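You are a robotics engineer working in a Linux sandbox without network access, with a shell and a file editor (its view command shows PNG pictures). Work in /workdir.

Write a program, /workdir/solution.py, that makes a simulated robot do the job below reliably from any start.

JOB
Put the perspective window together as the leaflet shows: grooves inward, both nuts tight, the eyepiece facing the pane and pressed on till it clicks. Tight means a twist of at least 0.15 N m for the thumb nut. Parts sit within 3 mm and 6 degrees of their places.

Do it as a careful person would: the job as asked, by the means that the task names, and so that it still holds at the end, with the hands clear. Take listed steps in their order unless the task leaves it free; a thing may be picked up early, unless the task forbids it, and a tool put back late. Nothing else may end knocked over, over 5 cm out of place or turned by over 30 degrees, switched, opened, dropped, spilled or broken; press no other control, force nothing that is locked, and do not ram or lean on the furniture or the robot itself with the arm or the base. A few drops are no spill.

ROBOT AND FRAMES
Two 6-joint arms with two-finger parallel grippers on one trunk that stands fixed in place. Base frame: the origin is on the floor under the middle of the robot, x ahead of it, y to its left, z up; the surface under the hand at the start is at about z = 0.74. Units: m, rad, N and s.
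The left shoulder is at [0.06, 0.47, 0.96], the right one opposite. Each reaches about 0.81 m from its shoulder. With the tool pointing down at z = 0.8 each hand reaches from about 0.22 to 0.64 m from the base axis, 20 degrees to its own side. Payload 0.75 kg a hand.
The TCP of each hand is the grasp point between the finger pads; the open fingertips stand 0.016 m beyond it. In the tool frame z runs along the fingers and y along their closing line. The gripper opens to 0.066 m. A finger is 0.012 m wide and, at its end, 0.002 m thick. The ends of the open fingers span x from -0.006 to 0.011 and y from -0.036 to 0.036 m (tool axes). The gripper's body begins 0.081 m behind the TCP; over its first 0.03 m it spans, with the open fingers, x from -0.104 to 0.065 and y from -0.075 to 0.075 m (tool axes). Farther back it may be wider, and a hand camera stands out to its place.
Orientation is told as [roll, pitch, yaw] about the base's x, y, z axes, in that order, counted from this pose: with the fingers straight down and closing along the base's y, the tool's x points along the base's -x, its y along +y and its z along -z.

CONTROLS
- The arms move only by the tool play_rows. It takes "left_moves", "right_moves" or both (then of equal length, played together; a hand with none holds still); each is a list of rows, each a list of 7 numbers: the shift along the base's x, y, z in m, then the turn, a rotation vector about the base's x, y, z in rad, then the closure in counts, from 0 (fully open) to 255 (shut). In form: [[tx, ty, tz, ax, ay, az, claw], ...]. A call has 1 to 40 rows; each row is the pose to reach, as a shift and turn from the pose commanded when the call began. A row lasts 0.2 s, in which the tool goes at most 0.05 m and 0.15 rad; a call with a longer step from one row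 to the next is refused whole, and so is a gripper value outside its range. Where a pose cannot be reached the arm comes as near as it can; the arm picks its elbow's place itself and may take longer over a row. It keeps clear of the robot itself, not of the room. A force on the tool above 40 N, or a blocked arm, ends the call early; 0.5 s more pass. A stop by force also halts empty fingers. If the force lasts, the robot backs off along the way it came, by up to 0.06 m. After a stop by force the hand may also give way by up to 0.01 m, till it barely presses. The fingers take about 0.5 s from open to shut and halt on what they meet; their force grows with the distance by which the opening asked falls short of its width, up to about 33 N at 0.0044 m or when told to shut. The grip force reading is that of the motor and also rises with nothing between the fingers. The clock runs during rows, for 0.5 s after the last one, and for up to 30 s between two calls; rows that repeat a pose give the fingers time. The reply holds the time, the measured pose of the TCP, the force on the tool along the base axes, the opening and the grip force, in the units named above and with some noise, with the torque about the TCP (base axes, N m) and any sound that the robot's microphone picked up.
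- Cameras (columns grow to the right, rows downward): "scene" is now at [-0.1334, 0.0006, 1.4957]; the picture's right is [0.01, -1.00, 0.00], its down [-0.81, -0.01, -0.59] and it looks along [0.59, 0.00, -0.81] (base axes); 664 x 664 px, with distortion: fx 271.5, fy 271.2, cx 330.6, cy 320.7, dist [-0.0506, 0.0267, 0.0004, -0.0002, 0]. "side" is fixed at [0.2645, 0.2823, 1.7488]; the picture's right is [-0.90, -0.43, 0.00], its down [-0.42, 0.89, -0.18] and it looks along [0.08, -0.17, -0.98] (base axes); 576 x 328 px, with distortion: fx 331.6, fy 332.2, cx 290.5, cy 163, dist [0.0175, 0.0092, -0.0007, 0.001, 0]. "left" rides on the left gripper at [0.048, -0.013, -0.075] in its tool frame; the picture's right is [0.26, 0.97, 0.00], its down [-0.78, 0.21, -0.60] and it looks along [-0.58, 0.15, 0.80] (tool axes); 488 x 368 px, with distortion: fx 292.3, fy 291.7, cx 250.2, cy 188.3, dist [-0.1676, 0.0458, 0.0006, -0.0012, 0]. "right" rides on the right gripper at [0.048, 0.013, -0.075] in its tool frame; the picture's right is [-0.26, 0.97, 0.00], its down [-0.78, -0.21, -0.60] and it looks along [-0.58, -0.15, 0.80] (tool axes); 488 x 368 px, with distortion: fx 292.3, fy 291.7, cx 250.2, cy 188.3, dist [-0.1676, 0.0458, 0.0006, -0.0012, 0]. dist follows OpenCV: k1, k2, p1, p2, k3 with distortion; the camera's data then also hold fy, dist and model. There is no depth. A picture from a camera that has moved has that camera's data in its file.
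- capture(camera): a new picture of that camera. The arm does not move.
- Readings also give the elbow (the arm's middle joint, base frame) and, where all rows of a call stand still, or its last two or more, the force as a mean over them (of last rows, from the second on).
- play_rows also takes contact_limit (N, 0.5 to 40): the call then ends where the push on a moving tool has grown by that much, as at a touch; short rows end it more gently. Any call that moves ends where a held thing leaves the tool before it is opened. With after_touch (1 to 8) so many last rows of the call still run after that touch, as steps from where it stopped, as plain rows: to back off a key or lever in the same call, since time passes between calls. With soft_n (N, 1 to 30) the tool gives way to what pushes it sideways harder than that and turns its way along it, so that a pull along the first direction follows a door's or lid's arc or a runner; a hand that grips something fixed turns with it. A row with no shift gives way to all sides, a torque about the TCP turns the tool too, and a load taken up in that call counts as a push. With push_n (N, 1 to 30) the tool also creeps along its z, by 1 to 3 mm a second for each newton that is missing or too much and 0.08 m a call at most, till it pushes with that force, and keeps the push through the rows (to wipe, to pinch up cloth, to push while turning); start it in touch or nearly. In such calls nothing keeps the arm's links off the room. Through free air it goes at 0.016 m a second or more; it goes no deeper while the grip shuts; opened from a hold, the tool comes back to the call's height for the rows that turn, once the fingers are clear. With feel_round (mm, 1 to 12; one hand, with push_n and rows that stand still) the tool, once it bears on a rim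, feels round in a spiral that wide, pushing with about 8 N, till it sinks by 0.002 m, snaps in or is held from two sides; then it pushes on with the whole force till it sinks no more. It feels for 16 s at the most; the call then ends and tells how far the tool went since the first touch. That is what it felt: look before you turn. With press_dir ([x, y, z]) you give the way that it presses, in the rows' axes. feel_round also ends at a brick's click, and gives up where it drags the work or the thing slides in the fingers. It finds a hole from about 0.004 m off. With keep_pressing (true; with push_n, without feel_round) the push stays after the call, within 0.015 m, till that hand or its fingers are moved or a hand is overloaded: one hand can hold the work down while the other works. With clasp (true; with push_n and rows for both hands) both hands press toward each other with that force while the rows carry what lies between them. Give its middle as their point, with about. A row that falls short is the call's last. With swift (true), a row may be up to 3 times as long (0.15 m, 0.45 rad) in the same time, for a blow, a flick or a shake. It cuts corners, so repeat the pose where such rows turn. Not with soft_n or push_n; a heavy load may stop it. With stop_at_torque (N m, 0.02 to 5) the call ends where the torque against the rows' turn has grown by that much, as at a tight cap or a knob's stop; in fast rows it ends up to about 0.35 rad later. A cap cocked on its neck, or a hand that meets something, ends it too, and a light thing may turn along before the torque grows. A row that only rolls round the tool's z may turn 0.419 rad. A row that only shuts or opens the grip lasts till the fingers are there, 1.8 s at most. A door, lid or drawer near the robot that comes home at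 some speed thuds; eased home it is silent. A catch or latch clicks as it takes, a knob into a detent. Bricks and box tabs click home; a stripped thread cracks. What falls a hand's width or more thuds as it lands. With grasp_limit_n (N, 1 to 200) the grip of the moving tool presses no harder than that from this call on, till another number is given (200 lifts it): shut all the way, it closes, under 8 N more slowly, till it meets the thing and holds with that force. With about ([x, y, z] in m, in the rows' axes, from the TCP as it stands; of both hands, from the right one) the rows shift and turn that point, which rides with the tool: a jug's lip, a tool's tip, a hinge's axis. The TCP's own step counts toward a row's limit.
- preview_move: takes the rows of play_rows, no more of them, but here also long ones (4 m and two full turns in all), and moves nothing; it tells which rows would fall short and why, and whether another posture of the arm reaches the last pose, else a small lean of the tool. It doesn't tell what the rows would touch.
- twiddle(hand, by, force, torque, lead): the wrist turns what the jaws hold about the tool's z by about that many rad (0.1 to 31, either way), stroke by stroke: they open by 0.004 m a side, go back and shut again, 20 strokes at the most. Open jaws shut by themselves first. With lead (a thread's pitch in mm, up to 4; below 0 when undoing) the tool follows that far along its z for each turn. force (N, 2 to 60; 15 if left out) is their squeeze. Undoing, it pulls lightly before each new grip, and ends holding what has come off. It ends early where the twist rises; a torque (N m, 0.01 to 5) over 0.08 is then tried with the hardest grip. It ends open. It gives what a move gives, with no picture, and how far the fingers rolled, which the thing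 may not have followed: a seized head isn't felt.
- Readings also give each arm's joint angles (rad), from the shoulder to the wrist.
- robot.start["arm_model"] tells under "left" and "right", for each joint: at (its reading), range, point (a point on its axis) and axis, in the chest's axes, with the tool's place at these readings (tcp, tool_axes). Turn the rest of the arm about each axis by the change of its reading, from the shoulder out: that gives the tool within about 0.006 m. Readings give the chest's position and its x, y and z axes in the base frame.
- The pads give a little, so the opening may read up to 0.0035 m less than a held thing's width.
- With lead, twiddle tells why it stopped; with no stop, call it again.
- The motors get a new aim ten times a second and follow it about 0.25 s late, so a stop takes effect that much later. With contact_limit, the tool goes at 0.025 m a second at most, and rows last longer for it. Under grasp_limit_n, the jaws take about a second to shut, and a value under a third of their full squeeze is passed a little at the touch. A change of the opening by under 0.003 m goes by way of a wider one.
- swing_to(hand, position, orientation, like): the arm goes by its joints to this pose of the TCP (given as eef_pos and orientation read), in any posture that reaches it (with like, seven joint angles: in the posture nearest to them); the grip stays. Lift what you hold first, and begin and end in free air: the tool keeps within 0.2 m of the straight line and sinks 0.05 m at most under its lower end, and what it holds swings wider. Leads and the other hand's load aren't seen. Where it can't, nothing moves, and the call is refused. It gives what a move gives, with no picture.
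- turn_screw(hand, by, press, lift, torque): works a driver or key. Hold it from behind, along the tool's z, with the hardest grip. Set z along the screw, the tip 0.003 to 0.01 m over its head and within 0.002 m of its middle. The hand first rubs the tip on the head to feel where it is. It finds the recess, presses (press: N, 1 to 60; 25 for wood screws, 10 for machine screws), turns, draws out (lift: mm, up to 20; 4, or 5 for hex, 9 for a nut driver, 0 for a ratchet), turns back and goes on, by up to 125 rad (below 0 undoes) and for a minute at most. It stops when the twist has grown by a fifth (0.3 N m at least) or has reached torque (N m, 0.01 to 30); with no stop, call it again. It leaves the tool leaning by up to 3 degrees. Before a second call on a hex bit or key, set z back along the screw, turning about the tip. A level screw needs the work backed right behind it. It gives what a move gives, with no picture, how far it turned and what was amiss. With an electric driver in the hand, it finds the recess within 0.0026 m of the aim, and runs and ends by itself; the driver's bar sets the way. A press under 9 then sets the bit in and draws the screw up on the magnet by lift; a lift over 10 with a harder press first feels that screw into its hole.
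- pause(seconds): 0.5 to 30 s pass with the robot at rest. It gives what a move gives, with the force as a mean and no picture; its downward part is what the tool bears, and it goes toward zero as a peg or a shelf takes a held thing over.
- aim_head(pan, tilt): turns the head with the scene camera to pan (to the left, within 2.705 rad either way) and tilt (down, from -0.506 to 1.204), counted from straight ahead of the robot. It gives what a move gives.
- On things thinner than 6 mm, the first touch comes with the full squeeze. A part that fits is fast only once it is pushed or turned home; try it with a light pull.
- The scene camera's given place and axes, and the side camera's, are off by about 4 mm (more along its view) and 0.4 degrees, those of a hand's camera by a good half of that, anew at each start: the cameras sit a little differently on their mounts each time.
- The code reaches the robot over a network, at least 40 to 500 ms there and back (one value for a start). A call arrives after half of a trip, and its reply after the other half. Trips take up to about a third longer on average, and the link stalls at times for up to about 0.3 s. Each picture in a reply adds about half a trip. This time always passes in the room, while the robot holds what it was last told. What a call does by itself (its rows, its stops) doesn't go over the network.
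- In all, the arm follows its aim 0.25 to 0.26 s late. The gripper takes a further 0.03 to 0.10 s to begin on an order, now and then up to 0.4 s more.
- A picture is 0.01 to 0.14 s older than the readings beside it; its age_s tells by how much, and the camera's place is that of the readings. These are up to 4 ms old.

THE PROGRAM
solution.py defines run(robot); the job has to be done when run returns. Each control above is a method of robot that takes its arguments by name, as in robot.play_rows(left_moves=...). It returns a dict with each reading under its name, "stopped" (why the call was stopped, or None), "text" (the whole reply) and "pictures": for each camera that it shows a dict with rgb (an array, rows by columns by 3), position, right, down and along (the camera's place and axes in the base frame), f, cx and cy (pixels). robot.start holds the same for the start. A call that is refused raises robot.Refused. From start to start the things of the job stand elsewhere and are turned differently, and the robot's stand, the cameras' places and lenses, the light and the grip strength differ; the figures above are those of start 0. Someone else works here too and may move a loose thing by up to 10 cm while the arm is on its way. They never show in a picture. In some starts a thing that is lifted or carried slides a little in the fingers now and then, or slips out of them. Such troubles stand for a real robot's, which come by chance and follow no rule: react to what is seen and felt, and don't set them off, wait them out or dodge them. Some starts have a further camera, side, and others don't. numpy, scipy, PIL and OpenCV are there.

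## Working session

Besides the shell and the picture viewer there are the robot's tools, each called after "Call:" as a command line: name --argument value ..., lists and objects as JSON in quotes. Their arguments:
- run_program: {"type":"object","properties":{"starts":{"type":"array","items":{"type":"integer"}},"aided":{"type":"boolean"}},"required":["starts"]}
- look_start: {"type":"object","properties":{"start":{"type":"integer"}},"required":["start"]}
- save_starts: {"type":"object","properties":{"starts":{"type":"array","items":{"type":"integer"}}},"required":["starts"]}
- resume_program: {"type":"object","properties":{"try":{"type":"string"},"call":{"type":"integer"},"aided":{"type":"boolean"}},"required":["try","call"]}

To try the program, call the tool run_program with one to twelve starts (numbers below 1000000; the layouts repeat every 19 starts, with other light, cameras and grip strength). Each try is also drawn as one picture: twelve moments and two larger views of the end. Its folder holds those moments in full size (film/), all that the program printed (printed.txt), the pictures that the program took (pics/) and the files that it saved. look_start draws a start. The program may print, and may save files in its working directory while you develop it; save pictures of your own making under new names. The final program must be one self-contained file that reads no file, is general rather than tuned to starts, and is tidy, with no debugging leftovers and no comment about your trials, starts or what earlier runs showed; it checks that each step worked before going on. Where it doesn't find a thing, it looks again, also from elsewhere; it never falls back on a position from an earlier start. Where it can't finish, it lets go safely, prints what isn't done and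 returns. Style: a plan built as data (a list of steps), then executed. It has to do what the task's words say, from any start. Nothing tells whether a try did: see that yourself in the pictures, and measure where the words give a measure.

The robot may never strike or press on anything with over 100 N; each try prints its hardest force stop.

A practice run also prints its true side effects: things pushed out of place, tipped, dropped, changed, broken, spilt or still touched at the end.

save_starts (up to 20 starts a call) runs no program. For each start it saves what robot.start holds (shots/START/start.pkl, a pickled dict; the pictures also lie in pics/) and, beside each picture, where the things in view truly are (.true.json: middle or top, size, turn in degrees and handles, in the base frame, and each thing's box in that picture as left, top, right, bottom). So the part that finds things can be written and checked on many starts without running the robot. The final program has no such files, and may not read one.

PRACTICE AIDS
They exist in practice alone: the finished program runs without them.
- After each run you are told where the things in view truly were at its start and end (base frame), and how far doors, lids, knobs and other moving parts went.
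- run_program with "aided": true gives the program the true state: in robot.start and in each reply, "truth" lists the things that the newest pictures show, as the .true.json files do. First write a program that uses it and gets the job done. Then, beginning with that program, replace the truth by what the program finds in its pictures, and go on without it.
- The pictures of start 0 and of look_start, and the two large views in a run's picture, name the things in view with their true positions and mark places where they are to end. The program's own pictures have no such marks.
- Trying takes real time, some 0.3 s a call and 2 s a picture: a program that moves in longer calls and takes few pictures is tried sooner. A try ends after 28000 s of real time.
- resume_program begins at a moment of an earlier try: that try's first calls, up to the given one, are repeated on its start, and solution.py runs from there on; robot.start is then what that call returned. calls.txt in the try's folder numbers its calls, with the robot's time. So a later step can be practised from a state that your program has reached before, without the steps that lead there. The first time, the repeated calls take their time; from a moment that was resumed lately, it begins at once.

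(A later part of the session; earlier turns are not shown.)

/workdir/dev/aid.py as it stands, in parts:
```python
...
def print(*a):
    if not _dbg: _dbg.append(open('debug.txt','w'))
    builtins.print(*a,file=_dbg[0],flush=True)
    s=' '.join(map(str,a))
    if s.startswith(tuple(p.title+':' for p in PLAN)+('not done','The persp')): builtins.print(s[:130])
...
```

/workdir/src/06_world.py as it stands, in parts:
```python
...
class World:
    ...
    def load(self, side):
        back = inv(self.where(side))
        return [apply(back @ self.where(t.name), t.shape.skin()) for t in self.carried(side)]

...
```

```bash
cd /workdir; for r in runs/036_start11[2-9] runs/036_start12*; do echo == $r; grep -a "stroke" $r/debug.txt | cut -c1-150 | head -20; done | head -220
```

```text
== runs/036_start112
     stroke 0.15 [ 2.1  0.4 -1.2] 2.774292232280701 [-0.14, -0.13, 0.09] [-0.3, -0.1, 15.3] 
     stroke 0.15 [ 1.   0.4 -3.2] 2.7757273921092898 [-0.19, -0.04, 0.13] [-2.4, 3.8, 8.4] 
     stroke 0.15 [ 0.5  0.2 -2.5] 2.7777658093931095 [-0.03, 0.07, 0.14] [2.7, -2.6, 12.7] 
     stroke 0.15 [ 0.9  0.4 -2.4] 2.7739073406244685 [-0.02, 0.11, 0.17] [1.3, -2.4, 11.0] 
     stroke 0.15 [ 0.6  0.2 -3.2] 2.780123455858974 [0.16, 0.06, 0.13] [2.3, -2.6, 11.4] 
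     stroke 0.15 [ 0.6  1.  -0.9] 2.7744240706675822 [-0.08, -0.03, 0.13] [0.7, 0.7, 10.1] 
     stroke 0.15 [ 0.   0.9 -1.6] 2.175540114059916 [-0.09, -0.09, -0.17] [-4.1, 4.6, 0.4] 
     stroke 0.27 [ 0.7  0.2 -1.6] -2.158563147906284 [-0.04, -0.21, -0.03] [-3.4, 4.5, 0.4] 
     stroke 0.15 [ 0.1  0.7 -0.8] 2.795723214823866 [0.1, -0.07, 0.13] [-0.2, -2.8, 15.5] 
     stroke 0.15 [ 0.2  0.9 -2.6] 2.8023600740963985 [-0.03, 0.12, 0.16] [7.8, 7.7, 14.5] 
     stroke 0.15 [-0.   0.1 -3.3] 2.8014820975932864 [-0.03, 0.19, 0.13] [4.8, 5.5, 13.2] 
     stroke 0.15 [-0.3 -0.1 -3.3] 2.7948858517227615 [0.01, 0.16, 0.13] [4.2, 3.9, 11.4] 
     stroke 0.15 [-0.2  0.2 -3. ] 2.7924418528471877 [0.12, -0.08, 0.14] [-0.9, -1.6, 7.8] 
     stroke 0.15 [-0.1  0.1 -2.5] 2.8010919453842953 [0.07, 0.08, 0.11] [0.7, 0.0, 11.1] 
     stroke 0.15 [-1.   1.6 -1.6] 2.0339040861124533 [-0.07, -0.06, -0.35] [-0.5, 0.7, 0.4] 
     stroke 0.27 [ 3.2 -1.2 -5.3] -1.9712565569890113 [-0.07, -0.02, -0.31] [2.5, 3.6, 1.6] 
== runs/036_start113
     stroke 0.15 [ 0.3 -0.1 -4.3] 2.7229261865980416 [0.08, 0.01, 0.14] [-1.6, -2.6, 13.3] 
     stroke 0.15 [-0.1  0.  -0.5] 2.723040743790462 [-0.11, -0.04, 0.15] [1.5, 2.4, 12.3] 
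     stroke 0.15 [ 0.1  0.4 -1.4] 2.720152482545117 [-0.05, -0.07, 0.16] [-1.0, -0.6, 10.8] 
     stroke 0.15 [ 0.1  0.5 -2.7] 2.722192887521746 [0.08, -0.14, 0.16] [-1.1, -1.5, 11.3] 
     stroke 0.15 [-0.1  0.2 -3.1] 2.726001210322284 [0.14, -0.15, 0.03] [0.0, -1.3, 8.9] 
     stroke 0.15 [ 0.2 -0.1 -0.4] 2.7178974133703755 [0.13, -0.15, 0.14] [-2.6, -4.5, 10.9] 
     stroke 0.15 [ 0.  -0.1 -2.3] 2.7147879629214335 [0.15, -0.15, 0.28] [-0.9, -1.5, 8.0] 
     stroke 0.15 [ 1.5  0.4 -0.3] -2.492279476068497 [0.17, -0.11, -0.14] [-3.7, -4.7, -0.3] 
     stroke 0.27 [ 4.7 -1.2 -1.2] -1.9539399487547762 [0.26, -0.15, -0.04] [-3.5, -4.3, -2.2] 
     stroke 0.15 [ 1.6 -0.8 -3.2] 2.7058949000871153 [0.06, -0.01, 0.12] [2.4, -2.1, 16.7] 
     stroke 0.15 [ 0.3  0.4 -2.6] 2.7079568451177027 [-0.11, -0.09, 0.13] [-3.9, 5.6, 8.0] 
     stroke 0.15 [ 1.1 -0.  -3.1] 2.7068705449967303 [0.21, 0.12, 0.12] [4.6, -7.5, 14.8] 
     stroke 0.15 [ 1.3 -0.4  0.1] 2.7045766747431665 [0.18, 0.11, 0.13] [4.9, -5.7, 14.4] 
     stroke 0.15 [ 0.6  0.3 -1. ] 2.7064527009227266 [0.21, 0.09, 0.14] [3.2, -3.8, 13.8] 
     stroke 0.15 [ 1.4  0.1 -1.9] 2.7078232713893327 [0.18, 0.06, 0.12] [0.8, -1.7, 12.0] 
     stroke 0.15 [ 1.4 -0.6 -1. ] 2.6863755976514416 [0.27, 0.0, -0.2] [2.4, -3.7, 1.5] 
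     stroke 0.27 [-0.1  0.1 -6.6] -2.083734358887625 [-0.18, -0.12, -0.17] [-5.9, 8.2, 0.3] 
== runs/036_start114
     stroke 0.15 [ 0.8  0.7 -0.8] 2.7518322845124885 [-0.25, 0.09, 0.12] [0.1, 1.6, 17.6] 
     stroke 0.15 [-0.3  0.1 -3.1] 2.7560587997098764 [0.11, -0.02, 0.1] [-1.1, -1.7, 9.3] 
     stroke 0.15 [-0.4  1.1 -1.6] 2.753665806777442 [0.11, 0.07, 0.12] [-1.7, -2.8, 10.0] 
     stroke 0.15 [ 0.   1.1 -2.6] 2.7536126224126254 [0.04, 0.04, 0.09] [-0.3, -1.1, 10.5] 
     stroke 0.15 [-0.3  1.  -1.9] 2.756607193463855 [0.0, 0.08, 0.14] [0.2, -0.9, 11.2] 
     stroke 0.15 [-0.5 -0.  -1.9] 2.7520658466325885 [-0.2, 0.12, 0.13] [2.2, 2.4, 13.1] 
     stroke 0.15 [-0.3 -0.3 -4.1] 2.643972197441323 [0.05, 0.03, -0.36] [0.3, 0.1, 0.2] 
     stroke 0.27 [-0.2  0.1 -2. ] -2.2359838531145564 [0.14, 0.01, 0.02] [-1.9, -5.7, 1.0] 
     stroke 0.15 [ 1.6 -0.2 -1.1] 2.7137409029733583 [0.04, -0.06, 0.07] [0.2, 0.6, 17.3] 
     stroke 0.15 [ 1.   0.2 -0.8] 2.7110912024894516 [0.01, -0.02, 0.11] [1.0, -1.0, 11.8] 
     stroke 0.15 [ 1.1 -0.1 -1.3] 2.704415335414211 [-0.2, 0.01, 0.14] [-1.5, 1.1, 10.9] 
     stroke 0.15 [ 1.  -0.1 -2.4] 2.7107868027890896 [-0.2, -0.1, 0.12] [-2.5, 3.8, 10.5] 
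     stroke 0.15 [ 0.6 -0.1 -1.9] 2.7052311587245352 [-0.21, -0.08, 0.1] [-0.9, 0.2, 9.4] 
     stroke 0.15 [ 0.8  0.1 -3. ] 2.707646834070586 [-0.11, -0.04, 0.14] [0.0, 0.8, 11.0] 
     stroke 0.15 [ 0.8  0.1 -2.3] 2.623073240816338 [-0.1, -0.16, -0.31] [-2.6, 2.5, -0.1] 
     stroke 0.27 [-5.3 -7.6  0.5] -1.9576947841272523 [-0.03, -0.13, -0.28] [-3.9, 4.6, 0.2] 
== runs/036_start115
     stroke 0.15 [ 0.4 -0.1 -3.8] 2.6968482437799817 [-0.12, 0.16, 0.1] [2.3, 1.9, 11.4] 
     stroke 0.15 [-0.3 -0.4 -2.7] 2.6951260591489747 [0.16, -0.06, 0.11] [-2.7, -5.2, 8.3] 
     stroke 0.15 [-0.7 -0.7 -2.4] 2.694908919750127 [0.13, 0.0, 0.1] [0.2, -0.7, 8.8] 
     stroke 0.15 [-0.1 -0.1 -1.8] 2.6963339226894893 [0.05, -0.1, 0.14] [-0.2, -0.8, 9.2] 
     stroke 0.15 [-0.4  0.1 -2.8] 2.693817676386948 [-0.19, 0.11, 0.1] [1.4, 0.1, 11.3] 
     stroke 0.15 [-0.1 -0.2 -1.3] 2.6993054597911974 [-0.03, 0.11, 0.12] [0.1, 0.7, 13.1] 
     stroke 0.15 [-0.2 -0.4 -2.6] 2.6527014137118816 [0.18, -0.04, -0.14] [-1.9, -2.8, 0.2] 
     stroke 0.27 [ 0.3 -1.1 -6. ] -1.5119711078625395 [0.23, -0.03, 0.21] [-1.0, -3.0, 9.4] 
     stroke 0.15 [-0.8 -0.7 -3.1] -2.2569088630475282 [0.13, -0.07, -0.22] [-2.3, -1.2, -0.5] 
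     stroke 0.27 [ 3.4 -3.9 -5.7] -1.5141965184514123 [-0.03, -0.11, 0.27] [-1.1, -4.3, 11.0] 
     stroke 0.15 [ 2.4 -1.6 -0.5] -2.1314159283997824 [0.06, 0.06, -0.15] [-2.0, -1.9, 0.5] 
     stroke 0.27 [-3.2  0.4 -5.9] -2.0677681547688938 [0.17, -0.11, -0.12] [-0.2, -1.3, 0.7] 
     stroke 0.15 [-0.5  1.2 -8.7] 1.0595111639508898 [-0.08, 0.01, -0.13] [-0.6, -0.2, 0.5] 
     stroke 0.27 [-0.3  0.4  0.6] -1.4817949792830323 [-0.24, 0.04, 0.14] [-2.9, 4.3, 10.3] 
     stroke 0.15 [ 0.5  0.7 -0.3] 2.7148668957969346 [0.03, 0.12, 0.17] [3.2, -5.4, 14.1] 
     stroke 0.15 [ 1.1  1.1 -2.2] 2.7189976773244844 [-0.15, -0.04, 0.11] [-1.6, 2.2, 9.9] 
     stroke 0.15 [ 1.9  0.3 -1.1] 2.7176345686174295 [-0.18, -0.04, 0.15] [0.5, -1.3, 10.4] 
     stroke 0.15 [ 0.1  0.7 -1.4] 2.7153938520315526 [-0.12, 0.15, 0.16] [0.2, -1.2, 12.6] 
     stroke 0.15 [ 0.9  1.1 -2.3] 2.7163603174923314 [-0.01, 0.09, 0.14] [3.7, -6.6, 13.2] 
     stroke 0.15 [ 1.   0.4 -2. ] 2.7145581318989116 [-0.01, 0.19, 0.23] [3.5, -4.8, 11.6] 
== runs/036_start116
     stroke 0.15 [ 0.6  0.6 -1.6] 2.7708402721814824 [-0.18, 0.04, 0.1] [2.2, 2.2, 13.6] 
     stroke 0.15 [-0.5 -1.3 -4. ] 2.765257218301772 [-0.11, -0.1, 0.11] [-1.4, -4.8, 9.2] 
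     stroke 0.15 [-0.2  0.5 -3.6] 2.768635582839281 [-0.13, 0.03, 0.13] [7.3, 10.7, 13.1] 
     stroke 0.15 [ 0.1 -0.8 -2.1] 2.7709950763321785 [0.07, -0.08, 0.13] [-4.0, -6.6, 8.6] 
     stroke 0.15 [ 0.  -0.7 -2.9] 2.7706034273953257 [0.21, -0.13, 0.14] [-5.8, -9.1, 7.9] 
     stroke 0.15 [ 0.3 -0.  -4.1] 2.768928524642951 [0.2, -0.15, 0.12] [-0.9, -2.9, 8.2] 
     stroke 0.15 [ 0.8 -0.2 -1. ] 2.4110914731300643 [-0.17, 0.13, -0.16] [7.8, 10.9, 4.0] 
     stroke 0.27 [-0.4 -0.3  0. ] -2.4737573308937155 [-0.33, 0.14, 0.02] [7.8, 11.5, 5.2] 
     stroke 0.15 [ 0.5  0.7 -1.3] 2.753800900047892 [-0.05, -0.03, 0.13] [-1.1, 1.9, 12.5] 
     stroke 0.15 [ 0.3  0.7 -2.8] 2.759865491860548 [-0.09, -0.09, 0.14] [-0.1, -0.5, 12.2] 
     stroke 0.15 [ 0.8  0.8 -2.8] 2.754547733816177 [0.04, -0.04, 0.1] [4.6, -4.3, 12.5] 
     stroke 0.15 [-0.2  1.  -3.1] 2.7566205935103394 [-0.19, -0.12, 0.15] [-3.5, 3.8, 9.6] 
     stroke 0.15 [ 0.7  0.7 -2.5] 2.755517588535502 [-0.14, -0.14, 0.13] [-1.1, 1.3, 10.9] 
     stroke 0.15 [ 0.6  0.7 -3.2] 2.756644020535833 [-0.07, -0.06, 0.14] [1.1, -1.1, 10.4] 
     stroke 0.15 [-0.6  1.  -5.3] 2.688099772240334 [-0.03, 0.17, -0.27] [1.6, -0.8, 0.8] 
     stroke 0.27 [-2.2 -4.3 -2.7] -2.245866196962908 [0.06, 0.15, -0.32] [-0.2, 0.7, 1.7] 
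== runs/036_start117
     stroke 0.15 [ 0.2  0.1 -0.8] 2.753787386192884 [-0.13, 0.12, 0.15] [4.8, 4.1, 13.3] 
     stroke 0.15 [ 0.3  0.4 -1.3] 2.758237089677051 [-0.14, 0.07, 0.08] [3.2, 4.4, 14.0] 
     stroke 0.15 [ 0.3  0.  -2.1] 2.7520914737404607 [-0.02, -0.2, 0.14] [-4.4, -6.5, 9.4] 
     stroke 0.15 [ 0.3  0.8 -2.7] 2.759307493601615 [-0.11, 0.07, 0.18] [3.7, 4.4, 14.0] 
     stroke 0.15 [-0.1  0.  -2.1] 2.757383281418297 [0.04, -0.05, 0.18] [-1.5, -3.7, 9.0] 
     stroke 0.15 [ 0.1 -0.2 -3.6] 2.7531651994152813 [0.08, -0.03, 0.15] [-1.1, -1.7, 9.5] 
     stroke 0.15 [-0.5 -0.9 -3.7] 2.6363429469417694 [0.2, -0.07, -0.17] [-3.1, -3.1, -0.7] 
     stroke 0.27 [ 4.1 -4.  -3.1] -1.608821277970045 [-0.31, 0.11, -0.03] [1.9, 3.1, 3.1] 
     stroke 0.15 [ 0.5  1.1 -3. ] 2.764661676451601 [-0.07, -0.11, 0.07] [-3.4, 3.0, 13.8] 
     stroke 0.15 [ 0.5  0.5 -2.4] 2.759286220148355 [-0.01, -0.14, 0.1] [-1.4, 0.7, 11.0] 
     stroke 0.15 [ 0.   1.  -2.3] 2.7664725019375447 [0.16, -0.01, 0.09] [1.6, -2.6, 10.8] 
     stroke 0.15 [ 0.8 -0.1 -0.9] 2.7640990886463612 [0.17, 0.12, 0.08] [3.0, -2.6, 13.2] 
     stroke 0.15 [ 1.1 -0.2 -1.9] 2.760851066969108 [0.07, 0.04, 0.12] [1.7, -2.6, 13.4] 
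     stroke 0.15 [ 1.4 -0.6 -3.3] 2.760728931869673 [0.16, 0.09, 0.12] [2.3, -3.5, 12.8] 
     stroke 0.15 [ 1.   0.1 -0.9] 2.3938146124206248 [-0.01, 0.1, -0.26] [0.8, 0.0, 0.0] 
     stroke 0.27 [-0.1 -1.2 -3.4] -2.41591581229929 [0.06, 0.13, -0.2] [0.8, -0.2, 0.1] 
== runs/036_start119
     stroke 0.15 [ 0.7  0.3 -6.5] -2.432428993814607 [0.09, 0.0, -0.14] [2.3, -3.8, 1.0] 
     stroke 0.27 [ 7.2  1.3 -1.4] -1.5536211818432475 [0.15, -0.06, 0.12] [2.0, -4.3, 3.0] 
== runs/036_start120
     stroke 0.15 [-2.4  0.8 -6.2] 1.4775955641969512 [0.16, 0.08, -0.2] [-1.2, -2.5, -0.1] 
     stroke 0.27 [ 1.  -0.9  0.6] -1.4954772389722182 [-0.14, 0.02, 0.19] [2.0, 0.9, 14.7] 
     stroke 0.15 [ 0.2 -0.1 -1.7] 2.7030825810261825 [0.14, -0.01, 0.12] [-2.1, -2.4, 10.2] 
     stroke 0.15 [-0.6 -0.4 -4.3] 2.6999421279242815 [0.13, 0.02, 0.14] [-2.0, -2.2, 10.4] 
     stroke 0.15 [-0.6 -0.  -1.7] 2.7035627060429768 [-0.04, -0.12, 0.14] [0.0, -0.2, 10.7] 
     stroke 0.15 [-0.5  0.1 -3.3] 2.698341952955822 [-0.02, 0.08, 0.11] [2.1, 1.8, 11.5] 
     stroke 0.15 [-0.6 -0.7 -2.4] 2.7051267729174673 [0.27, -0.05, 0.08] [-2.5, -4.7, 8.1] 
     stroke 0.15 [-0.8 -0.3 -1.7] 2.3321070582144747 [0.13, 0.05, -0.15] [-2.7, -2.1, -0.4] 
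     stroke 0.27 [ 0.7 -1.  -4.6] -2.2837607141630367 [0.05, 0.14, -0.18] [-2.2, -1.8, 0.0] 
     stroke 0.15 [ 0.2  1.8 -6.4] -0.20910316633456888 [-0.28, 0.04, -0.34] [-0.8, 2.6, 0.1] 
     stroke 0.27 [-1.6  0.4 -5. ] -1.461270353831618 [0.07, 0.02, 0.16] [-0.2, 1.9, 13.2] 
     stroke 0.15 [ 0.5  1.2 -2.7] 2.733503019995868 [-0.17, -0.17, 0.12] [-2.6, 2.8, 8.0] 
     stroke 0.15 [ 0.9  0.9 -2.4] 2.7363161990519487 [-0.12, -0.14, 0.15] [-3.9, 4.5, 7.0] 
     stroke 0.15 [ 0.4  1.1 -1.7] 2.736437013516205 [0.17, 0.01, 0.14] [0.7, -0.5, 10.9] 
     stroke 0.15 [ 1.   0.8 -2.3] 2.7365470742910194 [-0.11, -0.12, 0.15] [0.1, 0.2, 8.1] 
     stroke 0.15 [ 1.1  1.1 -0.8] 2.737585408499518 [-0.05, -0.13, 0.14] [-1.3, 2.1, 8.6] 
     stroke 0.15 [ 1.2  0.6 -1.1] 2.7363826069588746 [0.02, 0.01, 0.14] [1.7, -2.1, 8.7] 
     stroke 0.15 [-0.4  0.9 -1.5] -0.7953545724268712 [-0.17, -0.02, -0.27] [-1.6, 2.3, 0.1] 
     stroke 0.27 [-3.9 -3.5 -0.6] -1.9755569249746745 [-0.01, 0.01, -0.15] [-1.2, 2.3, -0.2] 
== runs/036_start122
     stroke 0.15 [ 0.5 -0.1 -3.2] 2.73272993380276 [0.0, 0.2, 0.1] [7.9, 8.0, 13.0] 
     stroke 0.15 [-0.2 -0.7 -4.8] 2.727640663639549 [-0.04, 0.18, 0.1] [1.4, 0.2, 9.4] 
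     stroke 0.15 [ 0.2 -0.1 -1.1] 2.7307899892689993 [-0.12, 0.13, 0.15] [5.1, 4.7, 13.6] 
     stroke 0.15 [ 0.1  0.6 -4. ] 2.7314263968056816 [0.13, 0.0, 0.12] [-0.8, -1.3, 9.2] 
     stroke 0.15 [ 0.4  0.6 -1.5] 2.7342570173888867 [-0.02, 0.23, 0.14] [8.2, 8.1, 14.3] 
     stroke 0.15 [ 0.5  1.3 -4. ] 2.7303975291798657 [0.01, 0.12, 0.11] [3.5, 3.4, 10.6] 
     stroke 0.15 [-0.  -1.  -3.5] 2.7245071334526916 [0.09, 0.16, 0.27] [0.0, -1.1, 10.1] 
     stroke 0.15 [ 0.1 -0.6 -5. ] -2.117159421288694 [0.05, -0.07, -0.13] [0.5, 1.3, 0.0] 
     stroke 0.27 [ 5.7 -4.  -0.2] -2.110759642162426 [0.09, -0.09, -0.09] [-2.7, -1.8, 0.1] 
     stroke 0.15 [-0.2 -1.2 -3.4] 2.7295543279341685 [-0.01, 0.13, 0.14] [-1.7, -3.4, 8.3] 
     stroke 0.15 [-0.3 -0.3 -3.3] 2.7286364355423935 [-0.08, 0.18, 0.11] [3.3, 4.2, 11.1] 
     stroke 0.15 [-0.1 -0.1 -1.9] 2.7296038753579546 [-0.01, 0.19, 0.15] [1.1, 0.3, 10.1] 
     stroke 0.15 [-0.2 -0.2 -3.8] 2.7308957067695303 [0.1, 0.11, 0.17] [0.0, -1.6, 9.3] 
     stroke 0.15 [-0.3 -0.8 -3.3] 2.725775932691081 [0.24, 0.05, 0.13] [-1.8, -3.3, 7.0] 
     stroke 0.15 [ 0.2  0.2 -3.7] 2.7320659409336825 [-0.08, 0.16, 0.12] [2.2, 5.2, 11.4] 
     stroke 0.15 [-0.1 -0.9 -4.5] 2.7303859424625068 [0.08, 0.01, 0.17] [0.6, 0.2, 7.4] 
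     stroke 0.15 [ 6.2 -4.5 -2.3] -1.8028015250593636 [-0.15, -0.08, -0.45] [1.0, 2.8, 1.8] 
     stroke 0.15 [ 2.4  0.4 -3.5] -2.316151976813095 [-0.05, -0.01, -0.21] [1.9, 4.2, 0.9] 
     stroke 0.27 [ 5.9 -2.9 -2.9] -1.8039671227667264 [-0.3, 0.0, -0.51] [1.0, 3.5, 1.9] 
== runs/036_start125
     stroke 0.15 [ 0.9 -0.3 -1. ] 2.788927127955077 [0.05, -0.14, 0.12] [-0.2, -1.1, 10.5] 
     stroke 0.15 [ 0.5 -1.1 -2.4] 2.7868027083785 [-0.14, 0.08, 0.11] [6.7, 7.6, 15.1] 
     stroke 0.15 [ 0.3 -1.  -2.4] 2.7907992508554567 [0.13, -0.2, 0.11] [-4.4, -6.1, 8.7] 
     stroke 0.15 [ 0.9  0.1 -0. ] 2.790576189810444 [0.03, -0.12, 0.11] [2.2, 1.5, 14.0] 
     stroke 0.15 [ 0.8  0.2 -2. ] 2.7906686202573447 [-0.16, 0.06, 0.14] [6.4, 5.6, 13.4] 
     stroke 0.15 [ 0.9 -1.  -2.7] 2.788531894945503 [-0.02, -0.14, 0.15] [0.0, -0.7, 12.0] 
     stroke 0.15 [-0.8  1.   1.5] 1.8471466409340447 [-0.28, 0.1, -0.09] [8.6, 10.1, 3.4] 
     stroke 0.27 [ 0.4 -0.7 -3.4] -2.4551128242054876 [-0.27, 0.03, -0.05] [6.7, 8.9, 3.8] 
     stroke 0.15 [ 0.   0.3 -1.9] 2.791704901318574 [-0.13, 0.03, 0.15] [-1.5, -1.5, 15.8] 
     stroke 0.15 [-0.4  0.3 -0.6] 2.7928776927201375 [0.12, -0.07, 0.11] [0.0, -1.1, 11.1] 
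     stroke 0.15 [-0.4 -0.  -2. ] 2.786966296003384 [-0.16, -0.08, 0.2] [0.9, 1.0, 13.8] 
     stroke 0.15 [-0.3 -0.3 -1.4] 2.786446683137818 [0.18, -0.13, 0.11] [0.2, -0.8, 10.7] 
     stroke 0.15 [-0.4 -0.  -2.9] 2.7893919884281835 [-0.25, -0.08, 0.2] [2.9, 3.4, 11.8] 
     stroke 0.15 [-0.9 -0.3 -2.9] 2.790678932662105 [0.06, 0.02, 0.13] [1.0, 0.8, 9.7] 
     stroke 0.15 [-1.1  0.2 -1.2] 2.0205028959196674 [-0.05, -0.01, -0.07] [-0.6, 1.0, 0.0] 
     stroke 0.27 [ 3.9 -0.6 -1.2] -2.1643912909102134 [-0.14, 0.02, -0.19] [2.4, 3.6, 0.8] 
== runs/036_start127
     stroke 0.15 [ 0.5 -0.  -2.8] 2.780254682615775 [0.06, 0.11, 0.13] [0.9, -1.5, 16.1] 
     stroke 0.15 [-0.4  0.7 -1.9] 2.77792293653234 [-0.11, -0.09, 0.11] [-4.5, 5.5, 8.6] 
     stroke 0.15 [ 0.3  0.1 -2.7] 2.7791110894161504 [-0.21, -0.16, 0.1] [-3.3, 2.5, 9.1] 
     stroke 0.15 [ 0.1  0.5 -1.1] 2.7801334336896812 [-0.16, -0.07, 0.13] [-5.2, 6.1, 8.9] 
     stroke 0.15 [ 0.7  0.3 -1.7] 2.7793501406799743 [0.05, 0.1, 0.13] [1.1, -1.2, 12.5] 
     stroke 0.15 [ 0.1  0.2 -2.4] 2.7784305953983957 [-0.18, -0.1, 0.12] [-7.8, 7.9, 9.1] 
     stroke 0.15 [ 1.5  0.1 -1.5] 2.376063163950861 [-0.14, -0.11, -0.27] [-0.8, 2.4, -0.7] 
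     stroke 0.27 [-0.  -2.1 -2.9] -2.1166849565708765 [-0.16, -0.12, -0.15] [-0.6, 0.7, -0.2] 
     stroke 0.15 [-0.1  0.9 -1.9] 2.708782893795324 [0.08, 0.03, 0.14] [-1.8, -3.1, 13.9] 
     stroke 0.15 [ 0.2  0.4 -3.9] 2.7094904801244692 [0.0, 0.19, 0.11] [1.0, 2.1, 10.3] 
     stroke 0.15 [ 0.1  0.2 -2.5] 2.7093747465543037 [0.23, -0.08, 0.15] [-1.1, -1.9, 9.3] 
     stroke 0.15 [ 0.1 -0.6 -4. ] 2.7090890903881384 [0.2, -0.03, 0.15] [-0.8, -1.3, 8.9] 
     stroke 0.15 [-0.2  0.5 -0.9] 2.710957309862311 [0.17, -0.01, 0.15] [-0.3, -0.6, 11.4] 
     stroke 0.15 [ 0.1  0.3 -2.6] 2.706526342579915 [-0.03, 0.26, 0.15] [4.2, 3.1, 12.9] 
     stroke 0.15 [-0.1 -0.6 -4.8] 2.645295105266769 [0.11, -0.05, -0.33] [-4.5, -4.1, 0.4] 
     stroke 0.27 [-0.   0.3 -2. ] -2.191394093561756 [0.24, -0.11, -0.13] [-7.7, -7.4, -1.3] 
== runs/036_start128
     stroke 0.15 [ 0.8  0.5 -1.1] 2.728665067874768 [0.1, 0.08, 0.08] [-0.8, 0.2, 14.9] 
     stroke 0.15 [ 0.2  0.7 -2.5] 2.72195865979714 [-0.18, 0.06, 0.13] [0.8, 0.6, 11.6] 
     stroke 0.15 [-0.4 -0.1 -1.5] 2.7260430280030032 [-0.09, 0.13, 0.11] [1.8, 1.9, 11.3] 
     stroke 0.15 [-0.4 -0.6 -2.9] 2.726405601658424 [-0.06, -0.05, 0.15] [0.5, 0.1, 10.9] 
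     stroke 0.15 [-0.5 -0.1 -2.3] 2.723929387771371 [0.06, -0.08, 0.18] [0.4, 0.4, 10.3] 
     stroke 0.15 [-0.6  0.1 -2.1] 2.724033405860216 [-0.05, 0.05, 0.14] [-0.1, 1.4, 12.4] 
     stroke 0.15 [-0.4 -0.1 -3.6] 2.436248316442869 [0.14, -0.13, -0.14] [-1.3, -2.9, 0.2] 
     stroke 0.27 [-0.4  0.9 -2.6] -2.5281300932007027 [-0.23, 0.05, -0.04] [2.1, 3.8, 1.0] 
     stroke 0.15 [ 1.2  0.6 -3.2] 2.718178526539764 [0.09, 0.02, 0.16] [1.1, -1.8, 14.5] 
     stroke 0.15 [ 0.2  0.6 -0.8] 2.7193190097371773 [0.09, -0.04, 0.11] [-0.4, 1.1, 11.5] 
     stroke 0.15 [ 0.   0.5 -1.8] 2.7193892743778014 [0.12, 0.13, 0.13] [1.2, -2.1, 13.9] 
     stroke 0.15 [-0.6  1.2 -3.5] 2.7186348122479096 [-0.04, 0.06, 0.15] [-0.9, 1.9, 9.4] 
     stroke 0.15 [ 0.   0.7 -2.5] 2.7174235337858166 [-0.09, -0.02, 0.15] [-1.3, 4.0, 8.8] 
     stroke 0.15 [ 0.9  0.3 -2.7] 2.716637434742157 [0.12, 0.19, 0.15] [1.5, -4.3, 12.3] 
     stroke 0.15 [ 1.   0.3 -1.6] 2.4169957546544074 [-0.02, 0.09, -0.26] [1.2, 0.9, 0.3] 
     stroke 0.27 [ 0.7 -0.5 -3. ] -2.3669294367527316 [0.03, 0.06, -0.16] [0.1, 0.6, -0.7] 
```

```bash
cd /workdir; cat dev/full.py dev/build.sh dev/clean.sh; ls dev; cat dev/see.py | head -70
```

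```text
import time as _t
def truthline(job):
    try: t=truths(job.robot.capture(camera='scene')['truth'])
    except Exception as e: return 'no truth'
    if 'base' not in t: return 'no base'
    out=f"base {t['base'][:2,3]*1000} {np.degrees(yaw_of(t['base'])):.0f} est {between(t['base'],job.world.where('base'))[[0,1,5]]*1000}"
    for seat in list(job.fitted)[-1:]:
        k,m=SEATS[seat]; c=[between(t['base']@m,v) for n,v in t.items() if n.rstrip(' 12')==k]
        if c: d=min(c,key=lambda d:norm(d[:3])); out+=f" {seat} {d[:3]*1000} {np.degrees(d[5]):.0f}"
    return out
def run(robot):
  t0=_t.time()
  try:
    job=restore(robot,*CK[:2]) if CK else Job(Counted(robot))
    if CK:
        job.done={s for s in PLAN if s.title in getattr(job,'done',()) or not hasattr(job,'failures') and (s.seat in job.fitted or s in PLAN[:2])}; job.failures=Counter(); job.upset=getattr(job,'upset',False)
    while pending(job):
        step=pending(job)[0]; k=PLAN.index(step)
        if job.failures[step]>=ATTEMPTS or k>STOP: break
        d,f=job.done,job.failures; job.done,job.failures={s.title for s in d},None; checkpoint(job,str(k)); job.done,job.failures=d,f
        attempt(job,step); print('**',step.title,step in job.done,truthline(job),f'real {_t.time()-t0:.0f} cpu {_t.process_time():.0f}')
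    print('not done' if pending(job) else 'The perspective window is done',k,'t',job.reply['t'])
    if pending(job) and STOP==99: let_go(job)
  finally: savelog()
STOP=99; ATTEMPTS=4
#!/bin/bash
# build.sh script [checkpoint file]  -> solution.py (dev build)
cd /workdir; cat src/*.py dev/aid.py $1 > solution.py
python - "$2" <<'P' >> solution.py
import sys,zlib,base64,re
f=sys.argv[1]
print('CK=',repr((base64.b85encode(zlib.compress(open(f,'rb').read())),int(re.search(r'ck_(\d+)_',f)[1]),re.search(r'ck_\d+_(.*)\.pkl',f)[1])) if f else None)
P
python -c "import solution"
#!/bin/bash
# final build
cd /workdir; cat src/*.py | grep -v '# dev$' | python -c "import sys; print(sys.stdin.read().rstrip())" > solution.py; python -c "import solution" && wc -l solution.py
aid.py
base0.py
build.sh
cal1.py
cal2.py
cal3.py
cal4.py
cal5.py
calls.py
cam.py
ck.py
clean.sh
det0.py
det1.py
det2.py
det3.py
det4.py
det5.py
ed.py
eye.py
full.py
id1.py
id2.py
id3.py
k0.py
kin.py
mont.py
null.py
nutfit.py
off.py
pinch.py
plan0.py
plan1.py
plot.py
refit.py
see.py
slides.py
stand.py
vis0.py
wide.py
x1.py
x10.py
x11.py
x12.py
x13.py
x14.py
x15.py
x2.py
x3.py
x4.py
x5.py
x6.py
x7.py
x8.py
x9.py
import pickle,sys
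from solution import *
from builtins import print
from dev.off import tile,ortho
def loadlog(run): return pickle.load(open(f'/workdir/runs/{run}/log.pkl','rb'))
def view(e):
    p=dict(e['pic']); p['rgb']=cv2.imdecode(p['rgb'],1); return View(e['cam'],p)
def overlay(e,names=None,sc=2,crop=None,rot=False,dots=True,pad=25):
    v=view(e); im=cv2.resize(v.rgb[...,::-1],None,fx=sc,fy=sc,interpolation=cv2.INTER_CUBIC).copy(); box=None
    for n,f in e['res'].items():
        if names and n not in names: continue
        P,_=v.outline(SHAPES[n.rstrip(' 12')],f['pose'],()); U=(v.pixels(apply(f['pose'],P))+.5)*sc-.5
        if n==crop and len(U): box=(U.min(0)-pad*sc).clip(0).astype(int),(U.max(0)+pad*sc).astype(int)
        for u in U[::2] if dots else (): cv2.circle(im,(int(round(u[0]*8)),int(round(u[1]*8))),6,(255,0,255) if f['fit']>.45 else (0,0,255),-1,cv2.LINE_AA,3)
    if box is not None: im=im[box[0][1]:box[1][1],box[0][0]:box[1][0]]
    return np.ascontiguousarray(im[::-1,::-1]) if rot else im
if __name__=='__main__':
    L=loadlog(sys.argv[1])
    if len(sys.argv)==2:
        for i,e in enumerate(L): print(i,e['t'],e['cam'],' '.join(f"{n}:{f['fit']:.2f}/{f['surprise']:.0f}" for n,f in e['res'].items() if f['count']>25))
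    else:
        ims=[overlay(L[int(i)],sc=float(sys.argv[3]),rot=L[int(i)]['cam'] in SIDES) for i in sys.argv[4:]]
        for im,i in zip(ims,sys.argv[4:]): cv2.putText(im,f"{i} {L[int(i)]['cam']} {L[int(i)]['t']}",(3,14),0,.5,(0,255,255),1)
        tile(ims,int(sys.argv[2]))
```

```bash
cd /workdir; cat dev/aid.py | head -120; python - <<'P'
import pickle
c=pickle.load(open('runs/036_start119/calls.pkl','rb'))
print(len(c)); print({k:(type(v), v if k!='kw' else list(v)) for k,v in c[245].items()})
P
```

```text
import pickle,builtins
_dbg=[]
def print(*a):
    if not _dbg: _dbg.append(open('debug.txt','w'))
    builtins.print(*a,file=_dbg[0],flush=True)
    s=' '.join(map(str,a))
    if s.startswith(tuple(p.title+':' for p in PLAN)+('not done','The persp')): builtins.print(s[:130])
np.set_printoptions(precision=1,suppress=True,linewidth=200)
TN={'window base':'base','grooved upright':'upright','grid pane':'pane','top rail':'rail','sight post':'post','thumb nut':'nut'}
def truths(lst):
    out={}; cnt={}
    for t in sorted(lst,key=lambda t:t['centre'][1]):
        k=TN.get(t['name'],t['name'])
        if k in('upright','nut'): cnt[k]=cnt.get(k,0)+1; k=f'{k} {cnt[k]}'
        out[k]=flat(*t['centre'][:2],t['foot_top_z'][0],np.radians(t['yaw']))
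    return out
def lookpose(job,side,target,dist,axes,v=-0.15):
    m=job.world.mounts[side]; d=axes@m[:3,:3]@np.array([0,v,1.]); d/=norm(d)
    return pose(np.array(target)-d*dist-axes@m[:3,3],axes)
import copy
LOG=[]
_take=Job.take_in; _match=World.match; _call=Job.call
def take_in(self,camera,picture):
    v=_take(self,camera,picture)
    p=dict(picture); p['rgb']=cv2.imencode('.png',np.asarray(p['rgb']))[1]
    LOG.append(dict(cam=camera,pic=p,before=state(self.world),res={},t=self.reply['t'])); return v
def state(w): return dict(x=w.x.copy(),cov=w.cov.copy(),rd=dict(w.readings),wd=dict(w.widths),mounts=dict(w.mounts),th={n:(t.parent,t.anchor.copy(),t.found) for n,t in w.things.items()})
def match(self,view,name,*a):
    f=_match(self,view,name,*a)
    if f and LOG and (name not in LOG[-1]["res"] or f["fit"]>LOG[-1]["res"][name]["fit"]): LOG[-1]["res"][name]=f
    return f
CALLS=[]
def call(self,control,**kw):
    r=_call(self,control,**kw)
    CALLS.append(dict(c=control,kw=kw,aim={s:np.copy(a.aim) for s,a in self.arms.items()},rd=dict(self.world.readings),r={k:v for k,v in r.items() if k not in('pictures','truth')}))
    if r['stopped'] or any(k in kw for k in('feel_round','push_n')) or control=='twiddle':
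        print(f"   [{r['t']}] {control}",{k:v for k,v in kw.items() if 'moves' not in k and k!='press_dir'},'stopped:',r['stopped'],'|',' ; '.join(l for l in r['text'].split('\n') if not l.startswith(('left_','right_','chest','head','t:','left joints','right joints','stopped'))))
    return r
def picture(self,camera):
    r=self.robot.capture(camera=camera); v=self.take_in(camera,r['pictures'][camera]); LOG[-1]['truth']=r.get('truth'); return v
Job.picture=picture
Job.take_in=take_in; World.match=match; Job.call=call
def savelog(): pickle.dump(LOG,open('log.pkl','wb')); pickle.dump(CALLS,open('calls.pkl','wb'))
def show(seen): return ' '.join(f"{n}:{f['fit']:.2f}/{f['surprise']:.0f}" for n,f in seen.items())
def aided_init(job):
    tr=truths(job.robot.start['truth'])
    for n in job.world.things:
        if n in tr: job.world.put(n,None,tr[n],(.001,.001,.0001,.001,.001,.01))
    for n,t in job.world.things.items():
        if t.kind in RESTS and n in tr and RESTS[t.kind] in tr: job.world.put(n,RESTS[t.kind],inv(tr[RESTS[t.kind]])@tr[n],(.001,.001,.0002,.005,.005,.01))
    return tr
def rel(job,name,seat): return between(job.world.where('base')@seat,job.world.where(name))*1000
def truerel(job,name,seat):
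    t=truths(job.robot.capture(camera='scene')['truth']); k=name.rstrip(' 12')
    return min((between(t['base']@seat,m)*1000 for n,m in t.items() if n.startswith(k)),key=lambda d:norm(d[:3]))
def brief(seen,*names): return ' '.join(f"{n}:{seen[n]['fit']:.2f}/{seen[n]['surprise']:.0f}" if n in seen else n+':-' for n in names)

class Counted:
    def __init__(self,robot,n=0): self.r=robot; self.n=n; self.start=robot.start; self.Refused=robot.Refused
    def __getattr__(self,k):
        def f(**kw):
            self.n+=1; return getattr(self.r,k)(**kw)
        return f
def checkpoint(job,tag):
    r=job.robot; job.robot=None; views=job.views; reply=job.reply; job.reply={k:v for k,v in reply.items() if k not in('pictures','truth')}
    d=dict(job.__dict__); d.pop('views'); d.pop('world'); d['arms']={s:{k:v for k,v in a.__dict__.items() if k not in('job','world')} for s,a in job.arms.items()}
    d['w']={k:v for k,v in job.world.__dict__.items() if k!='things'}; d['things']={n:{k:v for k,v in t.__dict__.items() if k!='shape'} for n,t in job.world.things.items()}
    d['lens']={s:dict(f=v.focal[0],fy=v.focal[1],cx=v.centre[0],cy=v.centre[1],dist=v.dist,size=tuple(v.size)) for s,v in views.items()}
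    pickle.dump(d,open(f'ck_{r.n}_{tag.replace(" ","")}.pkl','wb')); job.robot=r; job.reply=reply; print('== checkpoint',tag,'call',r.n,'t',reply['t'])
def restore(robot,blob,n):
    import base64,zlib
    d=pickle.loads(zlib.decompress(base64.b85decode(blob))); job=Job.__new__(Job); job.world=w=World(THINGS); w.__dict__.update(d.pop('w'))
    for k,t in d.pop('things').items(): w.things[k].__dict__.update({a:b for a,b in t.items() if a!='core'})
    arms=d.pop('arms'); lens=d.pop('lens'); job.__dict__.update(d); job.robot=Counted(robot,n); job.arms={s:Arm(job,s) for s in SIDES}
    for s in SIDES: job.arms[s].adrift=False; job.arms[s].__dict__.update(arms[s])
    job.clicks=0; job.reply=robot.start; job.chance=np.random.default_rng(0)
    job.views={s:View(s,dict(l,rgb=np.zeros((l['size'][1],l['size'][0],3),np.uint8),position=(0,0,0),right=(1,0,0),down=(0,1,0),along=(0,0,1))) for s,l in lens.items()}
    return job
354
{'c': (<class 'str'>, 'play_rows'), 'kw': (<class 'dict'>, ['left_moves']), 'aim': (<class 'dict'>, {'left': array([-0.2326893 , -0.14635998,  2.13482175,  0.15817285,  1.36265265,
        0.56514568]), 'right': array([ 0.20888572, -0.38266991,  1.87494175, -0.00728467,  1.61035757,
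        0.23004124])}), 'rd': (<class 'dict'>, {'left': array([-0.23657086, -0.12972121,  2.13956087,  0.15658589,  1.36003356,
        0.56747713]), 'right': array([ 0.21522819, -0.36772163,  1.87802322, -0.00877164,  1.61588744,
        0.23080781])}), 'r': (<class 'dict'>, {'stopped': None, 'text': "t: 969.5\nleft_eef_pos: [0.3086, 0.4414, 0.9452]\nleft_orientation: [-0.004, 0.272, -0.855]\nleft_force: [6.0, -0.9, 0.5]\nleft_mean force: [6.82, -1.27, 0.11]\nleft_torque: [0.06, 0.1, -0.13]\nleft_width: 0.066\nleft_gripper_force: 0.0\nleft_joint angles: [0.237, -0.127, 0.0, 2.138, -0.159, 1.36, -0.567]\nleft_elbow: [0.08, 0.4652, 1.2649]\nright_eef_pos: [0.3056, -0.4181, 1.0799]\nright_orientation: [-0.005, -0.017, -0.016]\nright_force: [4.2, 0.8, 1.7]\nright_mean force: [3.6, 0.93, 1.11]\nright_torque: [-0.04, -0.04, 0.12]\nright_width: 0.066\nright_gripper_force: 0.1\nright_joint angles: [0.215, -0.365, 0.0, 1.876, -0.009, 1.616, 0.23]\nright_elbow: [0.01, -0.4812, 1.2609]\nleft joints allow a turn about the tool's z of: [2.443, -3.491]\nchest position: [0.0, 0.0002, 0.9599]\nchest axes: [[1.0, 0.0, 0.0], [0.0, 1.0, 0.0], [0.0, 0.0, 1.0]]\nhead pan, tilt: [0.127, 0.941]", 't': 969.5, 'left_eef_pos': [0.3086, 0.4414, 0.9452], 'left_orientation': [-0.004, 0.272, -0.855], 'left_force': [6.0, -0.9, 0.5], 'left_mean force': [6.82, -1.27, 0.11], 'left_torque': [0.06, 0.1, -0.13], 'left_width': 0.066, 'left_gripper_force': 0.0, 'left_joint angles': [0.237, -0.127, 0.0, 2.138, -0.159, 1.36, -0.567], 'left_elbow': [0.08, 0.4652, 1.2649], 'right_eef_pos': [0.3056, -0.4181, 1.0799], 'right_orientation': [-0.005, -0.017, -0.016], 'right_force': [4.2, 0.8, 1.7], 'right_mean force': [3.6, 0.93, 1.11], 'right_torque': [-0.04, -0.04, 0.12], 'right_width': 0.066, 'right_gripper_force':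 0.1, 'right_joint angles': [0.215, -0.365, 0.0, 1.876, -0.009, 1.616, 0.23], 'right_elbow': [0.01, -0.4812, 1.2609], "left joints allow a turn about the tool's z of": [2.443, -3.491], 'chest position': [0.0, 0.0002, 0.9599], 'chest axes': [[1.0, 0.0, 0.0], [0.0, 1.0, 0.0], [0.0, 0.0, 1.0]], 'head pan, tilt': [0.127, 0.941]})}
```

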